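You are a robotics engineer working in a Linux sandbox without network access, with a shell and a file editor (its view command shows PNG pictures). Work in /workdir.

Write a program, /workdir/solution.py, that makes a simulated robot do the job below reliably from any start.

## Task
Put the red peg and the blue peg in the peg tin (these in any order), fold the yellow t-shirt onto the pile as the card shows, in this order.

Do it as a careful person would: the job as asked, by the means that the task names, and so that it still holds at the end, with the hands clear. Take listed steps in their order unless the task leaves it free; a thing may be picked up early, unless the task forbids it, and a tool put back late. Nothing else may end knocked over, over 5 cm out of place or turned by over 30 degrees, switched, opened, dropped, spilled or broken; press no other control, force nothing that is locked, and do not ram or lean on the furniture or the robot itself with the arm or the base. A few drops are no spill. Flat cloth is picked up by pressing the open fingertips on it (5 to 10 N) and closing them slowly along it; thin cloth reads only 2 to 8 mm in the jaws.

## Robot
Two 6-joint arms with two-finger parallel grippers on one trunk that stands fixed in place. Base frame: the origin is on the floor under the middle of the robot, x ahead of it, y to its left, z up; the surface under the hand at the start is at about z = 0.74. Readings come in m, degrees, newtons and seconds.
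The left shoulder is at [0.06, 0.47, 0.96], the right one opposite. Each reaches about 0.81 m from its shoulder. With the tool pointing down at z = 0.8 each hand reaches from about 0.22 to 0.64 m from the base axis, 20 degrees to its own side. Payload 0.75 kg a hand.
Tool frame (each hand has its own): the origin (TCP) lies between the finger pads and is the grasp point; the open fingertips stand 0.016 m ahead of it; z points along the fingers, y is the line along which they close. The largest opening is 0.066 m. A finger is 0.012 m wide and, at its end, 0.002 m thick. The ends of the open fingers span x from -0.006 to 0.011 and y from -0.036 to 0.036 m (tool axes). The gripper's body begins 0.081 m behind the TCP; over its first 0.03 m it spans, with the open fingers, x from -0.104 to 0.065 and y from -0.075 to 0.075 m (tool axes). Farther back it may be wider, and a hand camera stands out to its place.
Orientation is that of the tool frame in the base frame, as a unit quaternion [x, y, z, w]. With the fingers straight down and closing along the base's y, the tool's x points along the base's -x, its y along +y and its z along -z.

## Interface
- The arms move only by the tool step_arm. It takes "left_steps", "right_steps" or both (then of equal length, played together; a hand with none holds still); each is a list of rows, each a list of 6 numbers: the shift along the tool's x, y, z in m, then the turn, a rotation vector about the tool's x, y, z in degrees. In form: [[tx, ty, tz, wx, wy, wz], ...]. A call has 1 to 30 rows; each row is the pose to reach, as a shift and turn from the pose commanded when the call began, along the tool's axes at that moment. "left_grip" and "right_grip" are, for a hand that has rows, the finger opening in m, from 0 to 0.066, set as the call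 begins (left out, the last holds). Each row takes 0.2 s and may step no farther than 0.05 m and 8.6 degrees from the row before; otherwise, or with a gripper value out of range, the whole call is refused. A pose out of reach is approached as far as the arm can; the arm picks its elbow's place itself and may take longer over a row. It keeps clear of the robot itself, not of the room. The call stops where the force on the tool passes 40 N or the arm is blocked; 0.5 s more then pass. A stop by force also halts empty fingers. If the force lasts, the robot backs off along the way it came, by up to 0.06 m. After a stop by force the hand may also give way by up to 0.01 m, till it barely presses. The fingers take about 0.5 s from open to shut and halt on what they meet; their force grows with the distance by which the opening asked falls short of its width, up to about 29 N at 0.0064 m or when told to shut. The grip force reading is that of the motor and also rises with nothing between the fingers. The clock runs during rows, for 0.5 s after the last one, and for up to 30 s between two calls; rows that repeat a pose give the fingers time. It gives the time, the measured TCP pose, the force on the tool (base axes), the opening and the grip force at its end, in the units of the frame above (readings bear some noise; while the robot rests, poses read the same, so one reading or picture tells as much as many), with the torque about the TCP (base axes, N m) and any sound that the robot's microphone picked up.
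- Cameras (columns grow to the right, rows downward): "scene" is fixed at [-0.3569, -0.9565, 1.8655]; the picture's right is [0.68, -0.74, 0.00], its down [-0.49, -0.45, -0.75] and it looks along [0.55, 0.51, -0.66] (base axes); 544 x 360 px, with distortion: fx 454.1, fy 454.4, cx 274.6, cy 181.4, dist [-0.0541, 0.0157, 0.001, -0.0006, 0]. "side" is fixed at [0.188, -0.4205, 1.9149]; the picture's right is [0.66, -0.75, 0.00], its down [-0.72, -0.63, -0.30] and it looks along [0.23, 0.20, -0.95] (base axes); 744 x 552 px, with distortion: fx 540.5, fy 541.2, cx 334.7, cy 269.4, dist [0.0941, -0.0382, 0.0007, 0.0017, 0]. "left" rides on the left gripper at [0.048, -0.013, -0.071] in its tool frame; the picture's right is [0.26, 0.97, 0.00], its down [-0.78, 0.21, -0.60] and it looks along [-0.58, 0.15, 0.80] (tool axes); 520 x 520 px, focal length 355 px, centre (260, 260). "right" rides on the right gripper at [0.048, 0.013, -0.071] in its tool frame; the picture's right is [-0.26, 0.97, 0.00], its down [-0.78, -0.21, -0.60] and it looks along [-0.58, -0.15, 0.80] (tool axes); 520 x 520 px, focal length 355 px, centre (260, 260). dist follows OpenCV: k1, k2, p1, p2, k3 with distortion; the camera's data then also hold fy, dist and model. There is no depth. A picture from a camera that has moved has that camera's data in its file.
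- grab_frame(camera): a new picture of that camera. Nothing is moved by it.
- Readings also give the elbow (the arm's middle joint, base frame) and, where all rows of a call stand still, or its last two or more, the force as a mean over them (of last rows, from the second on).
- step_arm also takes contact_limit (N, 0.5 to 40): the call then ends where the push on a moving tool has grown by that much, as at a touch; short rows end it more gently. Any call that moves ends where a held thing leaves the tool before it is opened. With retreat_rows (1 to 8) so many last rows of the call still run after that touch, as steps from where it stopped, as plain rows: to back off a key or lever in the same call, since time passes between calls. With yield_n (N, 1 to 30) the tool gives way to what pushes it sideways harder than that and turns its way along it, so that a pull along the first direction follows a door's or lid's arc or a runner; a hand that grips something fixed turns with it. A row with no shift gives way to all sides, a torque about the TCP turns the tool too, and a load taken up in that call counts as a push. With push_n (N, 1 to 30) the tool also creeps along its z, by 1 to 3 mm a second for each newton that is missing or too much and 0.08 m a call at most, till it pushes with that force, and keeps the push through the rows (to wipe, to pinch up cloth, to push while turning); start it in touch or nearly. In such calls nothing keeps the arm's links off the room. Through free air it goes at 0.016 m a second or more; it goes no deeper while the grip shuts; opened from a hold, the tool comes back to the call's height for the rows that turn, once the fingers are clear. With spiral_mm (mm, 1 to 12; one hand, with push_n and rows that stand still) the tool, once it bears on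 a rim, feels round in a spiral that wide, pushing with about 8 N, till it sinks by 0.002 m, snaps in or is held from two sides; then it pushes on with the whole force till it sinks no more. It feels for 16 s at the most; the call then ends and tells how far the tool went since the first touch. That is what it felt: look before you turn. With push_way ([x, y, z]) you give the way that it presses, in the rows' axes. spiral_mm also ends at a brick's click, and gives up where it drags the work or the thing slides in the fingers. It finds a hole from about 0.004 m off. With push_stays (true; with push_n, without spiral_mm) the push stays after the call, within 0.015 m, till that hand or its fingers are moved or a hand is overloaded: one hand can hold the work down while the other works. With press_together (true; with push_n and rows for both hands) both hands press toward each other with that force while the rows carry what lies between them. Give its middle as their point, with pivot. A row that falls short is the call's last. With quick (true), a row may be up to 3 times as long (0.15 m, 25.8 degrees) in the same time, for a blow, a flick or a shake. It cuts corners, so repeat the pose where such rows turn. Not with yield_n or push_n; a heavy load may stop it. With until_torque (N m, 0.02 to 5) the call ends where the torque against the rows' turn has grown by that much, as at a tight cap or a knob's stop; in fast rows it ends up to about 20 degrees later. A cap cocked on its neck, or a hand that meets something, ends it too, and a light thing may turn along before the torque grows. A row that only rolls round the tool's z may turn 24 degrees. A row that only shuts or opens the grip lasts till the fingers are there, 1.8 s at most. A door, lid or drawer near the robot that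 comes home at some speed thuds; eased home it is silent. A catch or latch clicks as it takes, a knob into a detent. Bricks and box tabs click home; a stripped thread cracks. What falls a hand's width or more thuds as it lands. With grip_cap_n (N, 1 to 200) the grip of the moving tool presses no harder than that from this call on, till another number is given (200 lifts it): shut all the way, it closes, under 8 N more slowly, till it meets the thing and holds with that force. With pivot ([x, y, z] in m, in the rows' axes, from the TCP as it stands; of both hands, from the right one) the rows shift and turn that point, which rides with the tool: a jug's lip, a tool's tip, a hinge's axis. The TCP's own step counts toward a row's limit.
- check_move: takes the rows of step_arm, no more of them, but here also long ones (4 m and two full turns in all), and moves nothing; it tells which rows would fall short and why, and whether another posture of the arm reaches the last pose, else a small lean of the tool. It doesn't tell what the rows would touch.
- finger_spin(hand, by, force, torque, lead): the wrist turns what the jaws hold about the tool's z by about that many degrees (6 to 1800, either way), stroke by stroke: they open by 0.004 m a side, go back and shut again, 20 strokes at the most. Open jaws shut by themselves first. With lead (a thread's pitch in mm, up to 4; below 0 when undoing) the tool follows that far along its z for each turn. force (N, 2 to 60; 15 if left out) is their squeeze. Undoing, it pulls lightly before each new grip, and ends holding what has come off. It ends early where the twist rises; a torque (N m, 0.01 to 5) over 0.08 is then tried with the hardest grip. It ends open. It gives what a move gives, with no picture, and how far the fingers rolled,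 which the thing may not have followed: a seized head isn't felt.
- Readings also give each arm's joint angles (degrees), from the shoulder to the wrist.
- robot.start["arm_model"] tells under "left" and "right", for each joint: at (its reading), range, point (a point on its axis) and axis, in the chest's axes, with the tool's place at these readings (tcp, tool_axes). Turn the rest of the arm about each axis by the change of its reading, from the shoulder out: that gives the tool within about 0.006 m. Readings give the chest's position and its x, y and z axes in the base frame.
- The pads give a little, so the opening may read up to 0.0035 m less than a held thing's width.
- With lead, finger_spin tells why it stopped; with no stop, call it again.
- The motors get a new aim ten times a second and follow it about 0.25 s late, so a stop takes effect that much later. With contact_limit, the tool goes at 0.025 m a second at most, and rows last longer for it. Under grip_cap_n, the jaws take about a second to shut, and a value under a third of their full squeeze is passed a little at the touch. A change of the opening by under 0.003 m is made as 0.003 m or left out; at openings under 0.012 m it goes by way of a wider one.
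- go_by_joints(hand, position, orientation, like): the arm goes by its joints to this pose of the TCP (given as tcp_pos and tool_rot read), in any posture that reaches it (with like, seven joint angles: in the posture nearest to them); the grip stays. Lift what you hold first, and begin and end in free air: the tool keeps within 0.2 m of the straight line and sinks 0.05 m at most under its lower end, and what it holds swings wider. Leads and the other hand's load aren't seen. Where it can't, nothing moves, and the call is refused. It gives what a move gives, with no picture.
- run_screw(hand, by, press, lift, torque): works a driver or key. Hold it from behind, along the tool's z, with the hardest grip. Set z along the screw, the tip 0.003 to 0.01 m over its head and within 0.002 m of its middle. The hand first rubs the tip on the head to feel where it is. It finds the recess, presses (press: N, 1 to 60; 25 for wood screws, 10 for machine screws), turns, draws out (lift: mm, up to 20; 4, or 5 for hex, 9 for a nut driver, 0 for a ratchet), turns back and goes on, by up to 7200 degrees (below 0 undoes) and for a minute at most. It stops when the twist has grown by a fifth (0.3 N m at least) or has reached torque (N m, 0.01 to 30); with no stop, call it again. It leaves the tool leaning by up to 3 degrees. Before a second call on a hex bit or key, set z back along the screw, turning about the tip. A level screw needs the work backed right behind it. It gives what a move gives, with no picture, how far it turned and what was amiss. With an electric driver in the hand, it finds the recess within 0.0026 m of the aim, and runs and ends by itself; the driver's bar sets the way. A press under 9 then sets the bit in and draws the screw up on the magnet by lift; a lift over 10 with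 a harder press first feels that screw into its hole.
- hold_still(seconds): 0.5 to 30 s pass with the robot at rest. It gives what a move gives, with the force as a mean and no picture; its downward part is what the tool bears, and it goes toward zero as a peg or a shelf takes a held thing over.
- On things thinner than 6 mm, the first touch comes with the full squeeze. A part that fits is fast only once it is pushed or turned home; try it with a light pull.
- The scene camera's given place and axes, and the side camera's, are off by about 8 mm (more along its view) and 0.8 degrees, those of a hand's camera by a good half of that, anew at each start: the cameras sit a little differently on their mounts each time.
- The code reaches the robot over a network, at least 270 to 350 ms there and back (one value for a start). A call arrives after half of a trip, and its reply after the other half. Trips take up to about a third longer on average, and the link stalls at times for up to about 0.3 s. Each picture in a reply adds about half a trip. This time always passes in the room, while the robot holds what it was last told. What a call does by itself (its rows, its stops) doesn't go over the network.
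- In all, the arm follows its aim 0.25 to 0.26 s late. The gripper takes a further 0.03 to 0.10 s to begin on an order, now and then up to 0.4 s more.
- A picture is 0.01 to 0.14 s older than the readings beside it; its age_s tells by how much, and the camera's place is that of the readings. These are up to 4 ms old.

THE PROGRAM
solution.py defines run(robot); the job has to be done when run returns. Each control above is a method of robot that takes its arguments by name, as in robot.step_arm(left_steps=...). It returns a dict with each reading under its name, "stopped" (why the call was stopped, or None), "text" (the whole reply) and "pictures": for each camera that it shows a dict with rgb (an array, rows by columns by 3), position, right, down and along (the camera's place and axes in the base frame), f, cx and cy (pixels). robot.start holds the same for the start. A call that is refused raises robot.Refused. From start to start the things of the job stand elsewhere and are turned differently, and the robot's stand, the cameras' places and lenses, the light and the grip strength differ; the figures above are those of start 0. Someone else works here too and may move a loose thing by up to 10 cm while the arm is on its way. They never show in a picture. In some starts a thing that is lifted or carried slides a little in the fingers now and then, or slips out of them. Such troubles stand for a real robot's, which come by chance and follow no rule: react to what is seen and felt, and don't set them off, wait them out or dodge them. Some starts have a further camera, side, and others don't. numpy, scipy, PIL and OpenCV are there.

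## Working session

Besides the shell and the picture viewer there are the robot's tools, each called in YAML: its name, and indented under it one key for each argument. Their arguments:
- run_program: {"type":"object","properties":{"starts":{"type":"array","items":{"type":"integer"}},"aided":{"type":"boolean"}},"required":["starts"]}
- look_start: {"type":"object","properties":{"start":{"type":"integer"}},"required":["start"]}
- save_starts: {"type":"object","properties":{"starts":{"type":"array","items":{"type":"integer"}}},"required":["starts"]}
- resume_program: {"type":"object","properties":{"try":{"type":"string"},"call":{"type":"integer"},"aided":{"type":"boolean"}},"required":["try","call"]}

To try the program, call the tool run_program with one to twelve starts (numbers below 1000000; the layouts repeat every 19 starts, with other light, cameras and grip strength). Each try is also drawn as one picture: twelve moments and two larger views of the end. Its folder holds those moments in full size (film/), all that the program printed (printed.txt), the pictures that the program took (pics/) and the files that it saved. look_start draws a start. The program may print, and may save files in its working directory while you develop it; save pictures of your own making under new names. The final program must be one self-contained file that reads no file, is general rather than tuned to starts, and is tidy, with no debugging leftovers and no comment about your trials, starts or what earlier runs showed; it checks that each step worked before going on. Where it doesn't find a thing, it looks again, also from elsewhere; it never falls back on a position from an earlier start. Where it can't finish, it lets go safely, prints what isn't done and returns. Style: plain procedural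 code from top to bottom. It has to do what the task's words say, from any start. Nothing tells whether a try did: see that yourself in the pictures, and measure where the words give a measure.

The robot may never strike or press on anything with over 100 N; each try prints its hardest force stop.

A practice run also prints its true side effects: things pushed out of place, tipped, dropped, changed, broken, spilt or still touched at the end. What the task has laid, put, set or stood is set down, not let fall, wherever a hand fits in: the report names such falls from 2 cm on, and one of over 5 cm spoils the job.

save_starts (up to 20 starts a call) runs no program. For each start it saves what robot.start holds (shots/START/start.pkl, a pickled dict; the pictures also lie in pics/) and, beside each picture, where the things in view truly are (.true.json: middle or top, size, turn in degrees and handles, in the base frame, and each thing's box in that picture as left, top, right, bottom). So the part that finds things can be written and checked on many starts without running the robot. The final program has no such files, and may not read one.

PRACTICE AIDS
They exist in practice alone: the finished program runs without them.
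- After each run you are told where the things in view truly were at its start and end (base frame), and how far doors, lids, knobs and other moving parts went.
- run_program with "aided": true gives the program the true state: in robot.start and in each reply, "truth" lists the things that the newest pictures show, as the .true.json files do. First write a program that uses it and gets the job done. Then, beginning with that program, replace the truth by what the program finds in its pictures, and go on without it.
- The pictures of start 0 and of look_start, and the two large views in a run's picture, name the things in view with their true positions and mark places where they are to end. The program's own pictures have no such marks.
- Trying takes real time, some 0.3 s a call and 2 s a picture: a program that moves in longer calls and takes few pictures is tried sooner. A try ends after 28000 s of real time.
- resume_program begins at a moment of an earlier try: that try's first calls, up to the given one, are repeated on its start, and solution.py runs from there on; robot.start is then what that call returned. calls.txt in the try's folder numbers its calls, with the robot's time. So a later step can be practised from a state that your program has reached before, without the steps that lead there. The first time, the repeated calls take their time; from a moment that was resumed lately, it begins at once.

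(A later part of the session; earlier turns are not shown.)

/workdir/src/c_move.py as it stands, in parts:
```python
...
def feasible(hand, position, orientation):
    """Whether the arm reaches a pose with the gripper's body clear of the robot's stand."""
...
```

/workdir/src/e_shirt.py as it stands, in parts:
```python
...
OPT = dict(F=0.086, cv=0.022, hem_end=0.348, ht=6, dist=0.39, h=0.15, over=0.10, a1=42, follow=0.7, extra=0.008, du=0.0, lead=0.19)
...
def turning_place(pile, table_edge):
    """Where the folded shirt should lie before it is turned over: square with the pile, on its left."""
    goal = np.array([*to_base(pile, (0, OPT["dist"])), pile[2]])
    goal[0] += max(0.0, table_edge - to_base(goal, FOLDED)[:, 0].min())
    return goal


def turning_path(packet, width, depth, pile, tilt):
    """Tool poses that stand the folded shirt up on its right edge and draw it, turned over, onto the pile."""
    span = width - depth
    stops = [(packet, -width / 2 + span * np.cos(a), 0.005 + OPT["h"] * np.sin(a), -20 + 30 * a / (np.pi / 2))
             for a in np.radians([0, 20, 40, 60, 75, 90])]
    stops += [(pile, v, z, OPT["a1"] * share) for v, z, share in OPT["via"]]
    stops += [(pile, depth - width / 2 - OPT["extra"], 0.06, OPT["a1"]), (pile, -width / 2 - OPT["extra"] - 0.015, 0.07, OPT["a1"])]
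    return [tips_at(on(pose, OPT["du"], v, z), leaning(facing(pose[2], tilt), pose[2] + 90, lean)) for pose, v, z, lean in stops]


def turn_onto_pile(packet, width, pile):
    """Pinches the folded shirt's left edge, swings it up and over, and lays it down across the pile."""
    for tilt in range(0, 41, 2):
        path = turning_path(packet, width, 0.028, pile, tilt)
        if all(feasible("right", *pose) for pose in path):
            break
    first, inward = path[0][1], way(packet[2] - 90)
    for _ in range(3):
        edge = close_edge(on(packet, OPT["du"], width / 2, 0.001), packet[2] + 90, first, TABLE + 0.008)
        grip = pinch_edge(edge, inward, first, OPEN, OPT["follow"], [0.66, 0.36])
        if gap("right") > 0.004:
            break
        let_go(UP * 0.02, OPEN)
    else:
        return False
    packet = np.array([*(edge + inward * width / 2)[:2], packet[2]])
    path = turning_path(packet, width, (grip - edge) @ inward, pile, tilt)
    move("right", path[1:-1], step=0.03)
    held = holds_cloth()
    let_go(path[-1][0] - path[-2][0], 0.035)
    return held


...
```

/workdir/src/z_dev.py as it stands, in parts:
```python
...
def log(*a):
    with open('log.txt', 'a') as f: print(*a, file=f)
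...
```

```bash
cd /workdir && cat src/z_dev.py var/common.py var/v4.py build.sh t13.py os_.py fin.py
```

```text
# ---- development hooks
import os, re, time, pickle
np.set_printoptions(precision=4, suppress=True, linewidth=200)
K = int(re.search(r'start(\d+)', os.getcwd()).group(1)) if 'start' in os.getcwd() else 0
def log(*a):
    with open('log.txt', 'a') as f: print(*a, file=f)
def _short(x):
    if isinstance(x, dict): return 'view'
    if isinstance(x, (tuple, list)): return '(' + ','.join(_short(y) for y in x) + ')' if len(x) < 6 else '[..]'
    if isinstance(x, np.ndarray): return str(x.round(3)) if x.size <= 3 else '#'
    return f'{x:.4f}' if isinstance(x, float) else str(x)
def _trace(name):
    f = globals()[name]
    def g(*a, **k):
        r = f(*a, **k); log(f"{state['reply']['time']:.1f} #{state.get('calls',0)} {name}{_short(a)} -> {_short(r)}"); return r
    globals()[name] = g
_move = move
def move(hand, poses, **k):
    r = _move(hand, poses, **k); y = state['reply']; p = reading(hand)[0]
    log(f"      mv t={y['time']:.1f} #{state.get('calls',0)} p={p} d={((p-state[hand][0])*1000).round().astype(int)} F={y[hand+'_force']} gap={gap(hand)}", '' if r else 'STOP ' + str(y['stopped']) + ' '.join(l for l in y['text'].split('\n') if 'out of reach' in l), [l for l in y['text'].split('\n') if 'sound' in l.lower() or 'heard' in l] or '')
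    return r
def dump(view, pose, reach, z, tag, outl=()):
    pts, own = plane(pose, reach, 0.001); im = sample(view, 'rgb', pts, z).copy()
    for o, c in outl:
        q = (to_own(np.array(pose), o) - own[0, 0]) / 0.001; cv2.polylines(im, [np.round(q[:, ::-1] * 16).astype(np.int32)], True, c, 1, cv2.LINE_AA, shift=4)
    state['n'] = state.get('n', 0) + 1; cv2.imwrite(f"o{state['n']:02d}_{tag}.png", im[::-1, ::-1, ::-1])
_mc = measure_cloth
def measure_cloth(view, z, guess):
    r = _mc(view, z, guess)
    if r is not None:
        box = to_base(r[0], np.array([(1, 1), (1, -1), (-1, -1), (-1, 1)]) * r[1] / 2)
        if z > PILE_TOP:
            dump(view, guess, (0.17, 0.15), z, 'final', [(box, (255, 0, 0)), (to_base(guess, FOLDED), (0, 0, 255))]); log('FINAL', (to_own(guess, r[0]) * 1000).round(), round(r[0][2] - guess[2], 1), (r[1] * 1000).round(), round(len(r[2]) * 4e-6 / np.prod(r[1]), 3))
        elif r[1][0] > 0.33: dump(view, r[0], (0.25, 0.15), z, 'strip', [(box, (255, 0, 0))])
        else: dump(view, r[0], (0.17, 0.15), z, 'packet', [(box, (255, 0, 0))])
    return r
_fs = find_shirt
def find_shirt(view, left_of=-1.0):
    r = _fs(view, left_of)
    if left_of > -1 and r is not None: dump(view, (*to_base(r, (0.22, 0.06)), r[2]), (0.25, 0.22), TABLE + .003, 'half', [(to_base(r, SHIRT), (255, 0, 0))])
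    return r
_fsl = find_sleeve
def find_sleeve(view, shirt, side, *a):
    r = _fsl(view, shirt, side, *a)
    if a: dump(view, (*to_base(shirt, (0.3, 0.19 * side)), shirt[2]), (0.11, 0.11), TABLE + .003, 'sl' + 'RxL'[side + 1], [(to_base(shirt, SHIRT), (255, 0, 0))] + ([] if r is None else [(to_base(r, SHIRT), (0, 0, 255))]))
    return r
_cal = calibrate
def calibrate(views, *a):
    r = _cal(views, *a); log('ERR', views[0]['hand'], state[views[0]['hand'] + '_error']); return r
for _n in 'find_tin find_peg in_tin carry_peg calibrate find_shirt find_sleeve find_pile fold_corner fold_sleeve press slide measure_cloth edge_offset pinch_edge fold_hem_up turn_onto_pile'.split(): _trace(_n)
class _Count:
    def __init__(s, r): s.r = r; s.start = r.start; s.Refused = r.Refused
    def step_arm(s, **k): state['calls'] = state.get('calls', 0) + 1; return s.r.step_arm(**k)
    def grab_frame(s, **k): state['calls'] = state.get('calls', 0) + 1; return s.r.grab_frame(**k)
_tp = take_picture
def take_picture(hand):
    v = _tp(hand); y = state['reply']
    pickle.dump((hand, y['pictures'][hand], reading(hand), state.get(hand + '_error', np.zeros(3))), open(f"v{state['calls']:03d}.pkl", 'wb')); return v
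_run = run
def run(robot):
    if 'variant' in globals(): variant()
    _run(_Count(robot))

def watch(target, heading=-70, distance=0.42, tilt=35):
    orientation = facing(heading, tilt)
    offset = np.array([0.048 - 0.44 * distance, -(0.013 - 0.115 * distance), 0.89 * distance - 0.071])
    travel("left", np.array(target) - orientation @ offset, orientation)

def snap(tag, cam='left'):
    im = state['robot'].grab_frame(camera=cam)['pictures'][cam]['rgb']; state['n'] = state.get('n', 0) + 1
    if cam == 'left': im = im[::-1, ::-1][130:, 30:490]
    cv2.imwrite(f"o{state['n']:02d}_{tag}.png", np.ascontiguousarray(im[..., ::-1]))

def filmed(path, tag, at, **k):
    last = 0
    for n, i in enumerate(list(at) + [len(path)]):
        ok = move("right", path[last:i], **k); last = i
        if i < len(path): snap(tag + str(n + 1))
    return ok

_mc2 = measure_cloth
def measure_cloth(*a):
    r = _mc2(*a)
    if r is not None: state['size'] = r[1]
    return r

def variant():
    global put_pegs_in_tin
    put_pegs_in_tin = lambda: []
    n = K // 19 % 3
    OPT.update([dict(dist=0.39, h=0.15, via=[(0.19, 0.10, 1), (0.05, 0.10, 1), (-0.02, 0.092, 1)]),
                dict(dist=0.30, h=0.155, via=[(0.12, 0.14, 0.7), (0.03, 0.115, 1), (-0.03, 0.09, 1)], follow=0.85),
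                dict(dist=0.25, h=0.165, via=[(0.10, 0.17, 0.5), (0.02, 0.14, 1), (-0.04, 0.095, 1)], follow=1.0)][n])
    log('VARIANT', n, OPT)
#!/bin/bash
# build.sh [variant file] : dev build;  build.sh final : clean build
cd /workdir
if [ "$1" = final ]; then cat src/[a-e]_*.py > solution.py; else cat src/[a-e]_*.py src/z_dev.py $1 > solution.py; fi
python3 -c "import ast;ast.parse(open('solution.py').read())" && wc -l solution.py
from rp import *
OPT.update(via=[(0.19, 0.10, 1), (0.05, 0.10, 1), (-0.02, 0.092, 1)])
for k,p,e in ((0,(0.344,-0.709,-15),.18),(1,(0.393,-0.515,-4),.23),(3,(0.517,-0.669,27),.28),(5,(0.367,-0.737,18),.18),(6,(0.545,-0.689,5),.28),(9,(0.523,-0.752,3),.28),(13,(0.48,-0.703,20),.23),(15,(0.498,-0.577,23),.23),(18,(0.509,-0.669,29),.33)):
    p=np.array(p); out=[]
    for a1 in (42,30,20):
        OPT['a1']=a1; g=turning_place(p,e)
        out.append(next((t for t in range(0,41,2) if all(feasible('right',*q) for q in turning_path(g,0.175,0.028,p,t))),None))
    print(k,g,out)
# os_.py RUN tags [H] [cols] [starts] : sheet of the dumped pictures
import sys,glob,re
from tools import *
run=sys.argv[1]; tags=sys.argv[2].split(','); H=int(sys.argv[3]) if len(sys.argv)>3 else 300; cols=int(sys.argv[4]) if len(sys.argv)>4 else 6
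only=sys.argv[5].split(',') if len(sys.argv)>5 else None
ims=[];lab=[]
for d in sorted([d for r in run.split(',') for d in glob.glob(f'runs/{r}_*')],key=lambda d:[int(x) for x in re.findall(r'\d+',d)]):
    if only and d.split('start')[-1] not in only: continue
    for t in tags:
        f=sorted(glob.glob(f'{d}/o*_{t.rstrip("0")}.png'))
        ims.append(np.array(Image.open(f[0 if t.endswith('0') else -1]).convert('RGB')) if f else np.zeros((340,100,3),np.uint8)); lab.append(d.split('start')[-1]+' '+t)
ims=[cv2.resize(i,(int(i.shape[1]*H/i.shape[0]),H),interpolation=cv2.INTER_AREA) for i in ims]
for i,l in zip(ims,lab): cv2.putText(i,l,(2,12),0,0.42,(0,255,0),1,cv2.LINE_AA)
rows=[np.hstack(ims[i:i+cols]) for i in range(0,len(ims),cols)]; W=max(r.shape[1] for r in rows)
Image.fromarray(np.vstack([np.pad(r,((0,0),(0,W-r.shape[1]),(0,0))) for r in rows])).save('v/a.png')
# fin.py RUN starts : last right-camera picture, raw, plus the scene crop
import sys
from rp import *
ims=[]
for k in sys.argv[2].split(','):
    d=f'runs/{sys.argv[1]}_start{k}'; f=sorted(glob.glob(d+'/v*.pkl'))[-1]
    h,pic,rd,e=pickle.load(open(f,'rb')); im=np.ascontiguousarray(pic['rgb'][::-1,::-1][110:470,90:430]); cv2.putText(im,k,(2,14),0,0.5,(0,255,0),1); ims.append(cv2.resize(im,None,fx=1.3,fy=1.3))
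cv2.imwrite('v/a.png',np.hstack(ims)[...,::-1])
```

```bash
cd /workdir && cat rp.py && cat > t13.py <<'E'
from rp import *
for dist,h,via in ((.39,.15,[(0.19, 0.10, 1), (0.05, 0.10, 1), (-0.02, 0.092, 1)]),(.30,.155,[(0.12, 0.14, 0.7), (0.03, 0.115, 1), (-0.03, 0.09, 1)])):
  OPT.update(via=via,dist=dist,h=h)
  for k,p,e in ((0,(0.344,-0.709,-15),.18),(1,(0.393,-0.515,-4),.23),(2,(0.379,-0.637,-3),.23),(3,(0.517,-0.669,27),.28),(5,(0.367,-0.737,18),.18),(6,(0.545,-0.689,5),.28),(9,(0.523,-0.752,3),.28),(13,(0.48,-0.703,20),.23),(15,(0.498,-0.577,23),.23),(18,(0.509,-0.669,29),.33)):
    p=np.array(p); g=turning_place(p,e); print(k,g)
    for a1 in (42,25):
        OPT['a1']=a1
        for t in (0,15,30):
            print('   ',a1,t,''.join('.' if feasible('right',*q) else 'X' for q in turning_path(g,0.175,0.028,p,t)),end='')
    print()
E
./build.sh "var/common.py var/v4.py"; python3 t13.py
```

```text
# replay helper: views from a run folder
import glob,re,pickle,json,numpy as np,cv2
from tools import sheet,save,loadpic
exec(''.join(open(f).read() for f in sorted(glob.glob('/workdir/src/[a-e]_*.py'))))
np.set_printoptions(precision=3,suppress=True,linewidth=170)
def vw(d,n):
    h,pic,rd,e=pickle.load(open(f'{d}/v{n:03d}.pkl','rb')); state[h+'_error']=e; return make_view(h,pic,*rd)
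def top(view,pose,reach,z,step=0.001,outl=(),layer=None):
    pts,own=plane(pose,reach,step); im=sample(view,'rgb',pts,z).copy()
    if layer:
        m=(sample(view,layer,pts,z)>0).astype(np.uint8); cs,_=cv2.findContours(m,cv2.RETR_LIST,cv2.CHAIN_APPROX_NONE); cv2.drawContours(im,cs,-1,(255,0,255),1)
    for o,c in outl:
        q=(to_own(np.array(pose),o)-own[0,0])/step; cv2.polylines(im,[np.round(q[:,::-1]*16).astype(np.int32)],True,c,1,cv2.LINE_AA,shift=4)
    return np.ascontiguousarray(im[::-1,::-1])
982 solution.py
0 [  0.445  -0.332 -15.   ]
    42 0 ...........    42 15 ...........    42 30 ...........    25 0 ...........    25 15 ...........    25 30 ...........
1 [ 0.42  -0.126 -4.   ]
    42 0 X..........    42 15 ...........    42 30 ...........    25 0 X..........    25 15 ...........    25 30 ...........
2 [ 0.399 -0.248 -3.   ]
    42 0 ...........    42 15 ...........    42 30 ...........    25 0 ...........    25 15 ...........    25 30 ...........
3 [ 0.408 -0.322 27.   ]
    42 0 ........XXX    42 15 ........XXX    42 30 .........XX    25 0 .........XX    25 15 .........XX    25 30 ..........X
5 [ 0.303 -0.366 18.   ]
    42 0 .........XX    42 15 X.........X    42 30 XXX.......X    25 0 ...........    25 15 X..........    25 30 XXX........
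6 [ 0.511 -0.3    5.   ]
    42 0 ........XXX    42 15 .........XX    42 30 ..........X    25 0 .........XX    25 15 ..........X    25 30 ...........
9 [ 0.503 -0.363  3.   ]
    42 0 .......XXXX    42 15 ........XXX    42 30 .........XX    25 0 ........XXX    25 15 .........XX    25 30 ..........X
13 [ 0.354 -0.337 20.   ]
    42 0 ........XXX    42 15 .........XX    42 30 .........XX    25 0 .........XX    25 15 ..........X    25 30 ...........
15 [ 0.356 -0.218 23.   ]
    42 0 .........XX    42 15 ..........X    42 30 ...........    25 0 ...........    25 15 ...........    25 30 ...........
18 [ 0.458 -0.328 29.   ]
    42 0 ........XXX    42 15 ........XXX    42 30 .........XX    25 0 .........XX    25 15 ..........X    25 30 ..........X
0 [  0.422  -0.419 -15.   ]
    42 0 ...........    42 15 ...........    42 30 ...........    25 0 ...........    25 15 ...........    25 30 ...........
1 [ 0.414 -0.216 -4.   ]
    42 0 ...........    42 15 ...........    42 30 ...........    25 0 ...........    25 15 ...........    25 30 ...........
2 [ 0.395 -0.337 -3.   ]
    42 0 ...........    42 15 ...........    42 30 ...........    25 0 ...........    25 15 ...........    25 30 ...........
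3 [ 0.408 -0.402 27.   ]
    42 0 ........XXX    42 15 ........XXX    42 30 .........XX    25 0 .........XX    25 15 .........XX    25 30 ..........X
5 [ 0.303 -0.452 18.   ]
    42 0 .........XX    42 15 X.........X    42 30 XXX.......X    25 0 ...........    25 15 X..........    25 30 XXX........
6 [ 0.519 -0.39   5.   ]
    42 0 ........XXX    42 15 .........XX    42 30 ..........X    25 0 ........XXX    25 15 ..........X    25 30 ...........
9 [ 0.507 -0.452  3.   ]
    42 0 .......XXXX    42 15 ........XXX    42 30 .........XX    25 0 ........XXX    25 15 .........XX    25 30 ..........X
13 [ 0.377 -0.421 20.   ]
    42 0 ........XXX    42 15 .........XX    42 30 .........XX    25 0 .........XX    25 15 ..........X    25 30 ...........
15 [ 0.381 -0.301 23.   ]
    42 0 .........XX    42 15 ..........X    42 30 ...........    25 0 ...........    25 15 ...........    25 30 ...........
18 [ 0.458 -0.407 29.   ]
    42 0 ........XXX    42 15 ........XXX    42 30 .........XX    25 0 .........XX    25 15 ..........X    25 30 ..........X
```

```bash
cd /workdir && python3 - <<'E'
s=open('src/e_shirt.py').read()
s=s.replace('''def turning_path(packet, width, depth, pile, tilt):''','''def turning_path(packet, width, depth, pile, tilt, slant):''')
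s=s.replace('''    stops += [(pile, v, z, OPT["a1"] * share) for v, z, share in OPT["via"]]
    stops += [(pile, depth - width / 2 - OPT["extra"], 0.06, OPT["a1"]), (pile, -width / 2 - OPT["extra"] - 0.015, 0.07, OPT["a1"])]''','''    stops += [(pile, v, z, slant * share) for v, z, share in OPT["via"]]
    stops += [(pile, depth - width / 2 - OPT["extra"], 0.06, slant), (pile, -width / 2 - OPT["extra"] - 0.015, 0.07, slant)]''')
s=s.replace('''    for tilt in range(0, 41, 2):
        path = turning_path(packet, width, 0.028, pile, tilt)
        if all(feasible("right", *pose) for pose in path):
            break''','''    for tilt, slant in sorted(((t, s) for t in range(0, 34, 3) for s in range(42, -1, -6)), key=lambda pair: 1.5 * pair[0] - pair[1]):
        path = turning_path(packet, width, 0.028, pile, tilt, slant)
        if all(feasible("right", *pose) for pose in path):
            break''')
s=s.replace("(grip - edge) @ inward, pile, tilt)","(grip - edge) @ inward, pile, tilt, slant)\n    log('TURN', tilt, slant)")
open('src/e_shirt.py','w').write(s)
E
cat > t13.py <<'E'
from rp import *
for dist,h,via in ((.39,.15,[(0.19, 0.10, 1), (0.05, 0.10, 1), (-0.02, 0.092, 1)]),):
  OPT.update(via=via,dist=dist,h=h)
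  for k,p,e in ((0,(0.344,-0.709,-15),.18),(1,(0.393,-0.515,-4),.23),(2,(0.379,-0.637,-3),.23),(3,(0.517,-0.669,27),.28),(5,(0.367,-0.737,18),.18),(6,(0.545,-0.689,5),.28),(9,(0.523,-0.752,3),.28),(13,(0.48,-0.703,20),.23),(15,(0.498,-0.577,23),.23),(18,(0.509,-0.669,29),.33)):
    p=np.array(p); g=turning_place(p,e)
    print(k,next(((t,s) for t,s in sorted(((t, s) for t in range(0, 34, 3) for s in range(42, -1, -6)), key=lambda pair: 1.5 * pair[0] - pair[1]) if all(feasible('right',*q) for q in turning_path(g,0.175,0.028,p,t,s))),None))
E
./build.sh "var/common.py var/v4.py"; python3 t13.py; python3 -c "
for l,n in ((0,0),(5,1),(2,0),(2,1),(2,2),(6,0),(9,1),(13,2),(18,0),(1,1),(10,2),(3,1)):
    print(next(k for k in range(912,1100) if k%19==l and k//19%3==n),end=',')"
```

```text
983 solution.py
0 (0, 42)
1 (6, 42)
2 (0, 42)
3 (0, 0)
5 (0, 24)
6 (3, 6)
9 (6, 0)
13 (3, 12)
15 (0, 24)
18 (3, 6)
912,936,914,933,952,918,940,963,930,932,960,934,
```

run_program:
  starts: [912,936,914,933,952,918,940,963,930,932,960,934]

```text
start 912: the program ran to its end; ended at 191 s after 109 calls; force stops 0; side effects: none; picture: runs/018_start912/film.png
truly, at the start (base frame, m): red peg middle [0.324, 0.203, 0.748], turned -159.0 degrees; wash tin top [0.395, 0.07, 0.744], turned -90.0 degrees; blue peg middle [0.28, 0.014, 0.748], turned 105.0 degrees; yellow t-shirt middle [0.431, -0.28, 0.742], its own corners (two of the hem, then the upper outer ends) [[0.209, -0.458, 0.742], [0.191, -0.126, 0.742], [0.533, -0.022, 0.743], [0.559, -0.526, 0.743]], the middle of its top edge [0.634, -0.269, 0.742], 100% lying open; peg tin middle [0.395, 0.07, 0.757], turned -90.0 degrees
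truly, at the end (base frame, m): red peg middle [0.324, 0.203, 0.748], turned -159.0 degrees; wash tin top [0.395, 0.07, 0.744], turned -90.0 degrees; blue peg middle [0.28, 0.014, 0.748], turned 105.0 degrees; yellow t-shirt middle [0.335, -0.701, 0.798], its own corners (two of the hem, then the upper outer ends) [[0.467, -0.647, 0.794], [0.415, -0.708, 0.783], [0.375, -0.64, 0.796], [0.354, -0.746, 0.806]], the middle of its top edge [0.434, -0.725, 0.788], 24% lying open; folded blue t-shirt middle [0.343, -0.711, 0.771], turned -105.0 degrees; folded green t-shirt middle [0.354, -0.709, 0.75], turned -108.0 degrees

start 936: the program ran to its end; ended at 191 s after 110 calls; force stops 1, the hardest at 40 N; side effects: none; picture: runs/018_start936/film.png
truly, at the start (base frame, m): red peg middle [0.276, 0.146, 0.748], turned -151.0 degrees; wash tin top [0.395, 0.02, 0.744], turned -90.0 degrees; blue peg middle [0.255, -0.077, 0.748], turned 26.0 degrees; yellow t-shirt middle [0.431, -0.33, 0.742], its own corners (two of the hem, then the upper outer ends) [[0.209, -0.508, 0.742], [0.191, -0.176, 0.742], [0.533, -0.072, 0.743], [0.559, -0.576, 0.743]], the middle of its top edge [0.634, -0.319, 0.742], 100% lying open; peg tin middle [0.395, 0.02, 0.757], turned -90.0 degrees; folded blue t-shirt middle [0.367, -0.737, 0.771], turned -72.0 degrees; folded green t-shirt middle [0.376, -0.726, 0.75], turned -75.0 degrees
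truly, at the end (base frame, m): red peg middle [0.276, 0.146, 0.748], turned -151.0 degrees; wash tin top [0.395, 0.02, 0.744], turned -90.0 degrees; blue peg middle [0.255, -0.077, 0.748], turned 26.0 degrees; yellow t-shirt middle [0.355, -0.73, 0.797], its own corners (two of the hem, then the upper outer ends) [[0.429, -0.609, 0.779], [0.417, -0.717, 0.783], [0.352, -0.653, 0.802], [0.4, -0.772, 0.805]], the middle of its top edge [0.45, -0.704, 0.785], 24% lying open; folded blue t-shirt middle [0.367, -0.737, 0.771], turned -72.0 degrees; folded green t-shirt middle [0.376, -0.726, 0.75], turned -75.0 degrees

start 914: the program ran to its end; ended at 186 s after 103 calls; force stops 0; side effects: none; picture: runs/018_start914/film.png
truly, at the start (base frame, m): red peg middle [0.291, 0.068, 0.748], turned -33.0 degrees; wash tin top [0.445, 0.12, 0.744], turned -90.0 degrees; blue peg middle [0.454, 0.281, 0.748], turned 5.0 degrees; yellow t-shirt middle [0.481, -0.229, 0.742], its own corners (two of the hem, then the upper outer ends) [[0.259, -0.408, 0.742], [0.241, -0.075, 0.742], [0.583, 0.029, 0.743], [0.609, -0.476, 0.743]], the middle of its top edge [0.684, -0.219, 0.742], 100% lying open; peg tin middle [0.445, 0.12, 0.757], turned -90.0 degrees
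truly, at the end (base frame, m): red peg middle [0.291, 0.068, 0.748], turned -33.0 degrees; wash tin top [0.445, 0.12, 0.744], turned -90.0 degrees; blue peg middle [0.454, 0.281, 0.748], turned 5.0 degrees; yellow t-shirt middle [0.374, -0.578, 0.787], its own corners (two of the hem, then the upper outer ends) [[0.447, -0.449, 0.747], [0.486, -0.535, 0.75], [0.41, -0.56, 0.785], [0.405, -0.681, 0.791]], the middle of its top edge [0.478, -0.633, 0.783], 31% lying open; folded blue t-shirt middle [0.379, -0.637, 0.771], turned -93.0 degrees; folded green t-shirt middle [0.389, -0.636, 0.75], turned -96.0 degrees; peg tin middle [0.445, 0.12, 0.757], turned -90.0 degrees

start 933: the program ran to its end; ended at 190 s after 101 calls; force stops 0; side effects: none; picture: runs/018_start933/film.png
truly, at the start (base frame, m): red peg middle [0.291, 0.068, 0.748], turned -33.0 degrees; wash tin top [0.445, 0.12, 0.744], turned -90.0 degrees; blue peg middle [0.454, 0.281, 0.748], turned 5.0 degrees; yellow t-shirt middle [0.481, -0.23, 0.742], its own corners (two of the hem, then the upper outer ends) [[0.259, -0.408, 0.742], [0.241, -0.076, 0.742], [0.583, 0.028, 0.743], [0.609, -0.476, 0.743]], the middle of its top edge [0.684, -0.219, 0.742], 100% lying open; peg tin middle [0.445, 0.12, 0.757], turned -90.0 degrees
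truly, at the end (base frame, m): red peg middle [0.291, 0.068, 0.748], turned -33.0 degrees; wash tin top [0.445, 0.12, 0.744], turned -90.0 degrees; blue peg middle [0.454, 0.281, 0.748], turned 5.0 degrees; yellow t-shirt middle [0.371, -0.607, 0.797], its own corners (two of the hem, then the upper outer ends) [[0.475, -0.552, 0.78], [0.421, -0.569, 0.783], [0.409, -0.557, 0.806], [0.399, -0.689, 0.805]], the middle of its top edge [0.464, -0.618, 0.783], 24% lying open; folded blue t-shirt middle [0.379, -0.64, 0.771], turned -93.0 degrees; folded green t-shirt middle [0.389, -0.637, 0.75], turned -96.0 degrees; peg tin middle [0.445, 0.12, 0.757], turned -90.0 degrees

start 952: the program ran to its end; ended at 188 s after 107 calls; force stops 0; side effects: none; picture: runs/018_start952/film.png
truly, at the start (base frame, m): red peg middle [0.291, 0.068, 0.748], turned -33.0 degrees; wash tin top [0.445, 0.12, 0.744], turned -90.0 degrees; blue peg middle [0.454, 0.281, 0.748], turned 5.0 degrees; yellow t-shirt middle [0.481, -0.229, 0.742], its own corners (two of the hem, then the upper outer ends) [[0.259, -0.408, 0.742], [0.241, -0.075, 0.742], [0.583, 0.029, 0.743], [0.609, -0.476, 0.743]], the middle of its top edge [0.684, -0.219, 0.742], 100% lying open; peg tin middle [0.445, 0.12, 0.757], turned -90.0 degrees
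truly, at the end (base frame, m): red peg middle [0.291, 0.068, 0.748], turned -33.0 degrees; wash tin top [0.445, 0.12, 0.744], turned -90.0 degrees; blue peg middle [0.454, 0.281, 0.748], turned 5.0 degrees; yellow t-shirt middle [0.372, -0.6, 0.798], its own corners (two of the hem, then the upper outer ends) [[0.473, -0.544, 0.776], [0.434, -0.596, 0.783], [0.416, -0.551, 0.797], [0.415, -0.651, 0.805]], the middle of its top edge [0.459, -0.607, 0.783], 23% lying open; folded blue t-shirt middle [0.379, -0.637, 0.771], turned -93.0 degrees; folded green t-shirt middle [0.389, -0.636, 0.75], turned -96.0 degrees; peg tin middle [0.445, 0.12, 0.757], turned -90.0 degrees

start 918: the program ran to its end; ended at 192 s after 109 calls; force stops 0; side effects: none; picture: runs/018_start918/film.png
truly, at the start (base frame, m): red peg middle [0.369, 0.117, 0.748], turned -80.0 degrees; wash tin top [0.455, 0.08, 0.744], turned 83.0 degrees; blue peg middle [0.317, 0.175, 0.748], turned -79.0 degrees; yellow t-shirt middle [0.531, -0.28, 0.742], its own corners (two of the hem, then the upper outer ends) [[0.309, -0.458, 0.742], [0.291, -0.126, 0.742], [0.633, -0.022, 0.743], [0.659, -0.526, 0.743]], the middle of its top edge [0.734, -0.269, 0.742], 100% lying open; peg tin middle [0.455, 0.08, 0.757], turned 83.0 degrees
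truly, at the end (base frame, m): red peg middle [0.369, 0.117, 0.748], turned -80.0 degrees; wash tin top [0.455, 0.08, 0.744], turned 83.0 degrees; blue peg middle [0.317, 0.175, 0.748], turned -79.0 degrees; yellow t-shirt middle [0.53, -0.669, 0.797], its own corners (two of the hem, then the upper outer ends) [[0.641, -0.623, 0.788], [0.637, -0.682, 0.786], [0.54, -0.612, 0.797], [0.553, -0.717, 0.796]], the middle of its top edge [0.64, -0.662, 0.787], 25% lying open; folded blue t-shirt middle [0.545, -0.691, 0.771], turned -85.0 degrees; folded green t-shirt middle [0.557, -0.682, 0.75], turned -88.0 degrees

start 940: the program ran to its end; ended at 173 s after 98 calls; force stops 0; side effects: none; picture: runs/018_start940/film.png
truly, at the start (base frame, m): red peg middle [0.388, 0.013, 0.748], turned 99.0 degrees; wash tin top [0.495, 0.02, 0.744], turned -90.0 degrees; blue peg middle [0.402, 0.18, 0.748], turned -90.0 degrees; yellow t-shirt middle [0.531, -0.33, 0.742], its own corners (two of the hem, then the upper outer ends) [[0.309, -0.508, 0.742], [0.291, -0.176, 0.742], [0.633, -0.072, 0.743], [0.659, -0.576, 0.743]], the middle of its top edge [0.734, -0.319, 0.742], 100% lying open; peg tin middle [0.495, 0.02, 0.757], turned -90.0 degrees
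truly, at the end (base frame, m): red peg middle [0.388, 0.013, 0.748], turned 99.0 degrees; wash tin top [0.495, 0.02, 0.744], turned -90.0 degrees; blue peg middle [0.402, 0.18, 0.748], turned -90.0 degrees; yellow t-shirt middle [0.507, -0.741, 0.796], its own corners (two of the hem, then the upper outer ends) [[0.618, -0.639, 0.779], [0.602, -0.739, 0.783], [0.535, -0.681, 0.799], [0.54, -0.789, 0.798]], the middle of its top edge [0.598, -0.73, 0.802], 24% lying open; folded blue t-shirt middle [0.524, -0.754, 0.771], turned -86.0 degrees; folded green t-shirt middle [0.535, -0.746, 0.75], turned -89.0 degrees

start 963: the program ran to its end; ended at 168 s after 95 calls; force stops 0; side effects: none; picture: runs/018_start963/film.png
truly, at the start (base frame, m): red peg middle [0.308, 0.075, 0.748], turned 177.0 degrees; wash tin top [0.445, 0.07, 0.744], turned -90.0 degrees; blue peg middle [0.368, -0.081, 0.748], turned -5.0 degrees; yellow t-shirt middle [0.481, -0.279, 0.742], its own corners (two of the hem, then the upper outer ends) [[0.259, -0.458, 0.742], [0.241, -0.125, 0.742], [0.583, -0.021, 0.743], [0.609, -0.526, 0.743]], the middle of its top edge [0.684, -0.269, 0.742], 100% lying open; peg tin middle [0.445, 0.07, 0.757], turned -90.0 degrees
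truly, at the end (base frame, m): red peg middle [0.308, 0.075, 0.748], turned 177.0 degrees; wash tin top [0.445, 0.07, 0.744], turned -90.0 degrees; blue peg middle [0.368, -0.081, 0.748], turned -5.0 degrees; yellow t-shirt middle [0.47, -0.697, 0.801], its own corners (two of the hem, then the upper outer ends) [[0.546, -0.713, 0.783], [0.575, -0.732, 0.783], [0.489, -0.639, 0.785], [0.514, -0.739, 0.812]], the middle of its top edge [0.566, -0.672, 0.783], 23% lying open; folded blue t-shirt middle [0.48, -0.703, 0.771], turned -70.0 degrees; folded green t-shirt middle [0.489, -0.694, 0.75], turned -73.0 degrees; folding card middle [0.828, -0.568, 0.873], turned -90.0 degrees

start 930: the program ran to its end; ended at 198 s after 110 calls; force stops 2, the hardest at 45 N; side effects: none; picture: runs/018_start930/film.png
truly, at the start (base frame, m): red peg middle [0.461, 0.207, 0.748], turned 179.0 degrees; wash tin top [0.545, 0.07, 0.744], turned -90.0 degrees; blue peg middle [0.437, 0.077, 0.748], turned 42.0 degrees; yellow t-shirt middle [0.581, -0.28, 0.742], its own corners (two of the hem, then the upper outer ends) [[0.359, -0.458, 0.742], [0.341, -0.126, 0.742], [0.683, -0.022, 0.743], [0.709, -0.526, 0.743]], the middle of its top edge [0.784, -0.269, 0.742], 100% lying open; peg tin middle [0.545, 0.07, 0.757], turned -90.0 degrees
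truly, at the end (base frame, m): red peg middle [0.461, 0.207, 0.748], turned 179.0 degrees; wash tin top [0.545, 0.07, 0.744], turned -90.0 degrees; blue peg middle [0.437, 0.077, 0.748], turned 42.0 degrees; yellow t-shirt middle [0.479, -0.589, 0.776], its own corners (two of the hem, then the upper outer ends) [[0.565, -0.543, 0.742], [0.507, -0.764, 0.809], [0.513, -0.536, 0.75], [0.485, -0.503, 0.76]], the middle of its top edge [0.426, -0.434, 0.749], 26% lying open; folded blue t-shirt middle [0.522, -0.696, 0.771], turned -58.0 degrees; folded green t-shirt middle [0.521, -0.68, 0.75], turned -61.0 degrees

start 932: the program ran to its end; ended at 109 s after 70 calls; force stops 0; side effects: none; picture: runs/018_start932/film.png
truly, at the start (base frame, m): red peg middle [0.322, 0.294, 0.748], turned -81.0 degrees; wash tin top [0.445, 0.22, 0.744], turned -90.0 degrees; blue peg middle [0.41, 0.106, 0.748], turned 21.0 degrees; yellow t-shirt middle [0.481, -0.129, 0.742], its own corners (two of the hem, then the upper outer ends) [[0.259, -0.308, 0.742], [0.241, 0.025, 0.742], [0.583, 0.129, 0.743], [0.609, -0.376, 0.743]], the middle of its top edge [0.684, -0.119, 0.742], 100% lying open; peg tin middle [0.445, 0.22, 0.757], turned -90.0 degrees
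truly, at the end (base frame, m): red peg middle [0.322, 0.294, 0.748], turned -81.0 degrees; wash tin top [0.445, 0.22, 0.744], turned -90.0 degrees; blue peg middle [0.41, 0.106, 0.748], turned 21.0 degrees; yellow t-shirt middle [0.475, -0.196, 0.746], its own corners (two of the hem, then the upper outer ends) [[0.278, -0.181, 0.754], [0.294, -0.058, 0.75], [0.532, 0.009, 0.742], [0.584, -0.177, 0.754]], the middle of its top edge [0.662, -0.222, 0.742], 67% lying open; peg tin middle [0.445, 0.22, 0.757], turned -90.0 degrees; folded green t-shirt middle [0.403, -0.515, 0.75], turned -97.0 degrees; folded blue t-shirt middle [0.393, -0.514, 0.771], turned -94.0 degrees
Not done: the left side could not be folded in.

start 960: the program ran to its end; ended at 180 s after 101 calls; force stops 0; side effects: none; picture: runs/018_start960/film.png
truly, at the start (base frame, m): red peg middle [0.363, 0.332, 0.748], turned -107.0 degrees; wash tin top [0.445, 0.17, 0.744], turned -90.0 degrees; blue peg middle [0.348, 0.129, 0.748], turned -96.0 degrees; yellow t-shirt middle [0.481, -0.18, 0.742], its own corners (two of the hem, then the upper outer ends) [[0.259, -0.358, 0.742], [0.241, -0.026, 0.742], [0.583, 0.078, 0.743], [0.609, -0.426, 0.743]], the middle of its top edge [0.684, -0.169, 0.742], 100% lying open; peg tin middle [0.445, 0.17, 0.757], turned -90.0 degrees
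truly, at the end (base frame, m): red peg middle [0.363, 0.332, 0.748], turned -107.0 degrees; wash tin top [0.445, 0.17, 0.744], turned -90.0 degrees; blue peg middle [0.348, 0.129, 0.748], turned -96.0 degrees; yellow t-shirt middle [0.462, -0.586, 0.793], its own corners (two of the hem, then the upper outer ends) [[0.556, -0.47, 0.745], [0.564, -0.58, 0.79], [0.462, -0.526, 0.791], [0.508, -0.597, 0.8]], the middle of its top edge [0.559, -0.554, 0.789], 26% lying open; folded blue t-shirt middle [0.481, -0.613, 0.771], turned -77.0 degrees; folded green t-shirt middle [0.491, -0.6, 0.75], turned -79.0 degrees; peg tin middle [0.445, 0.17, 0.757], turned -90.0 degrees; folding card middle [0.792, -0.504, 0.873], turned -92.0 degrees

start 934: the program ran to its end; ended at 203 s after 112 calls; force stops 1, the hardest at 40 N; side effects: none; picture: runs/018_start934/film.png
truly, at the start (base frame, m): red peg middle [0.315, -0.003, 0.748], turned -79.0 degrees; wash tin top [0.495, 0.07, 0.744], turned -90.0 degrees; blue peg middle [0.382, 0.029, 0.748], turned -129.0 degrees; yellow t-shirt middle [0.531, -0.28, 0.742], its own corners (two of the hem, then the upper outer ends) [[0.309, -0.458, 0.742], [0.291, -0.126, 0.742], [0.633, -0.022, 0.743], [0.659, -0.526, 0.743]], the middle of its top edge [0.734, -0.269, 0.742], 100% lying open; peg tin middle [0.495, 0.07, 0.757], turned -90.0 degrees
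truly, at the end (base frame, m): red peg middle [0.315, -0.003, 0.748], turned -79.0 degrees; wash tin top [0.495, 0.07, 0.744], turned -90.0 degrees; blue peg middle [0.382, 0.029, 0.748], turned -129.0 degrees; yellow t-shirt middle [0.514, -0.683, 0.796], its own corners (two of the hem, then the upper outer ends) [[0.581, -0.534, 0.786], [0.593, -0.659, 0.783], [0.522, -0.616, 0.79], [0.553, -0.717, 0.799]], the middle of its top edge [0.607, -0.646, 0.8], 26% lying open; folded blue t-shirt middle [0.517, -0.669, 0.771], turned -63.0 degrees; folded green t-shirt middle [0.524, -0.664, 0.75], turned -66.0 degrees; folding card middle [0.864, -0.546, 0.873], turned -93.0 degrees
```

```bash
cd /workdir; for d in runs/018_*; do echo $d $(grep -h -E "VARIANT" $d/log.txt | cut -c1-10) $(grep -h -E "^TURN|FINAL" $d/log.txt) $(grep -c STOP $d/log.txt); done; python3 os_.py 018 strip,packet0,final 270 9
```

```text
runs/018_start912 VARIANT 0 TURN 0 42 FINAL [2. 6.] 5.0 [200. 177.] 0.835 0
runs/018_start914 VARIANT 0 TURN 0 42 FINAL [18. 42.] 25.0 [171. 246.] 0.714 0
runs/018_start918 VARIANT 0 TURN 3 6 FINAL [-3. 20.] -2.0 [207. 172.] 0.852 0
runs/018_start930 VARIANT 0 TURN 3 0 FINAL [33. 12.] 6.0 [150. 216.] 0.746 2
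runs/018_start932 VARIANT 1 0
runs/018_start933 VARIANT 1 TURN 0 42 FINAL [-3. 22.] 0.5 [192. 182.] 0.813 0
runs/018_start934 VARIANT 1 TURN 3 0 FINAL [ 1. -10.] -3.5 [201. 204.] 0.836 1
runs/018_start936 VARIANT 1 TURN 0 30 FINAL [-4. 12.] 1.5 [191. 179.] 0.818 1
runs/018_start940 VARIANT 1 TURN 6 0 FINAL [-4. 8.] 6.0 [197. 188.] 0.944 0
runs/018_start952 VARIANT 2 TURN 0 42 FINAL [-2. 28.] 1.0 [200. 172.] 0.81 0
runs/018_start960 VARIANT 2 TURN 3 36 FINAL [-5. 27.] 1.0 [205. 185.] 0.844 0
runs/018_start963 VARIANT 2 TURN 0 6 FINAL [ 5. 10.] -3.5 [192. 178.] 0.824 0
```

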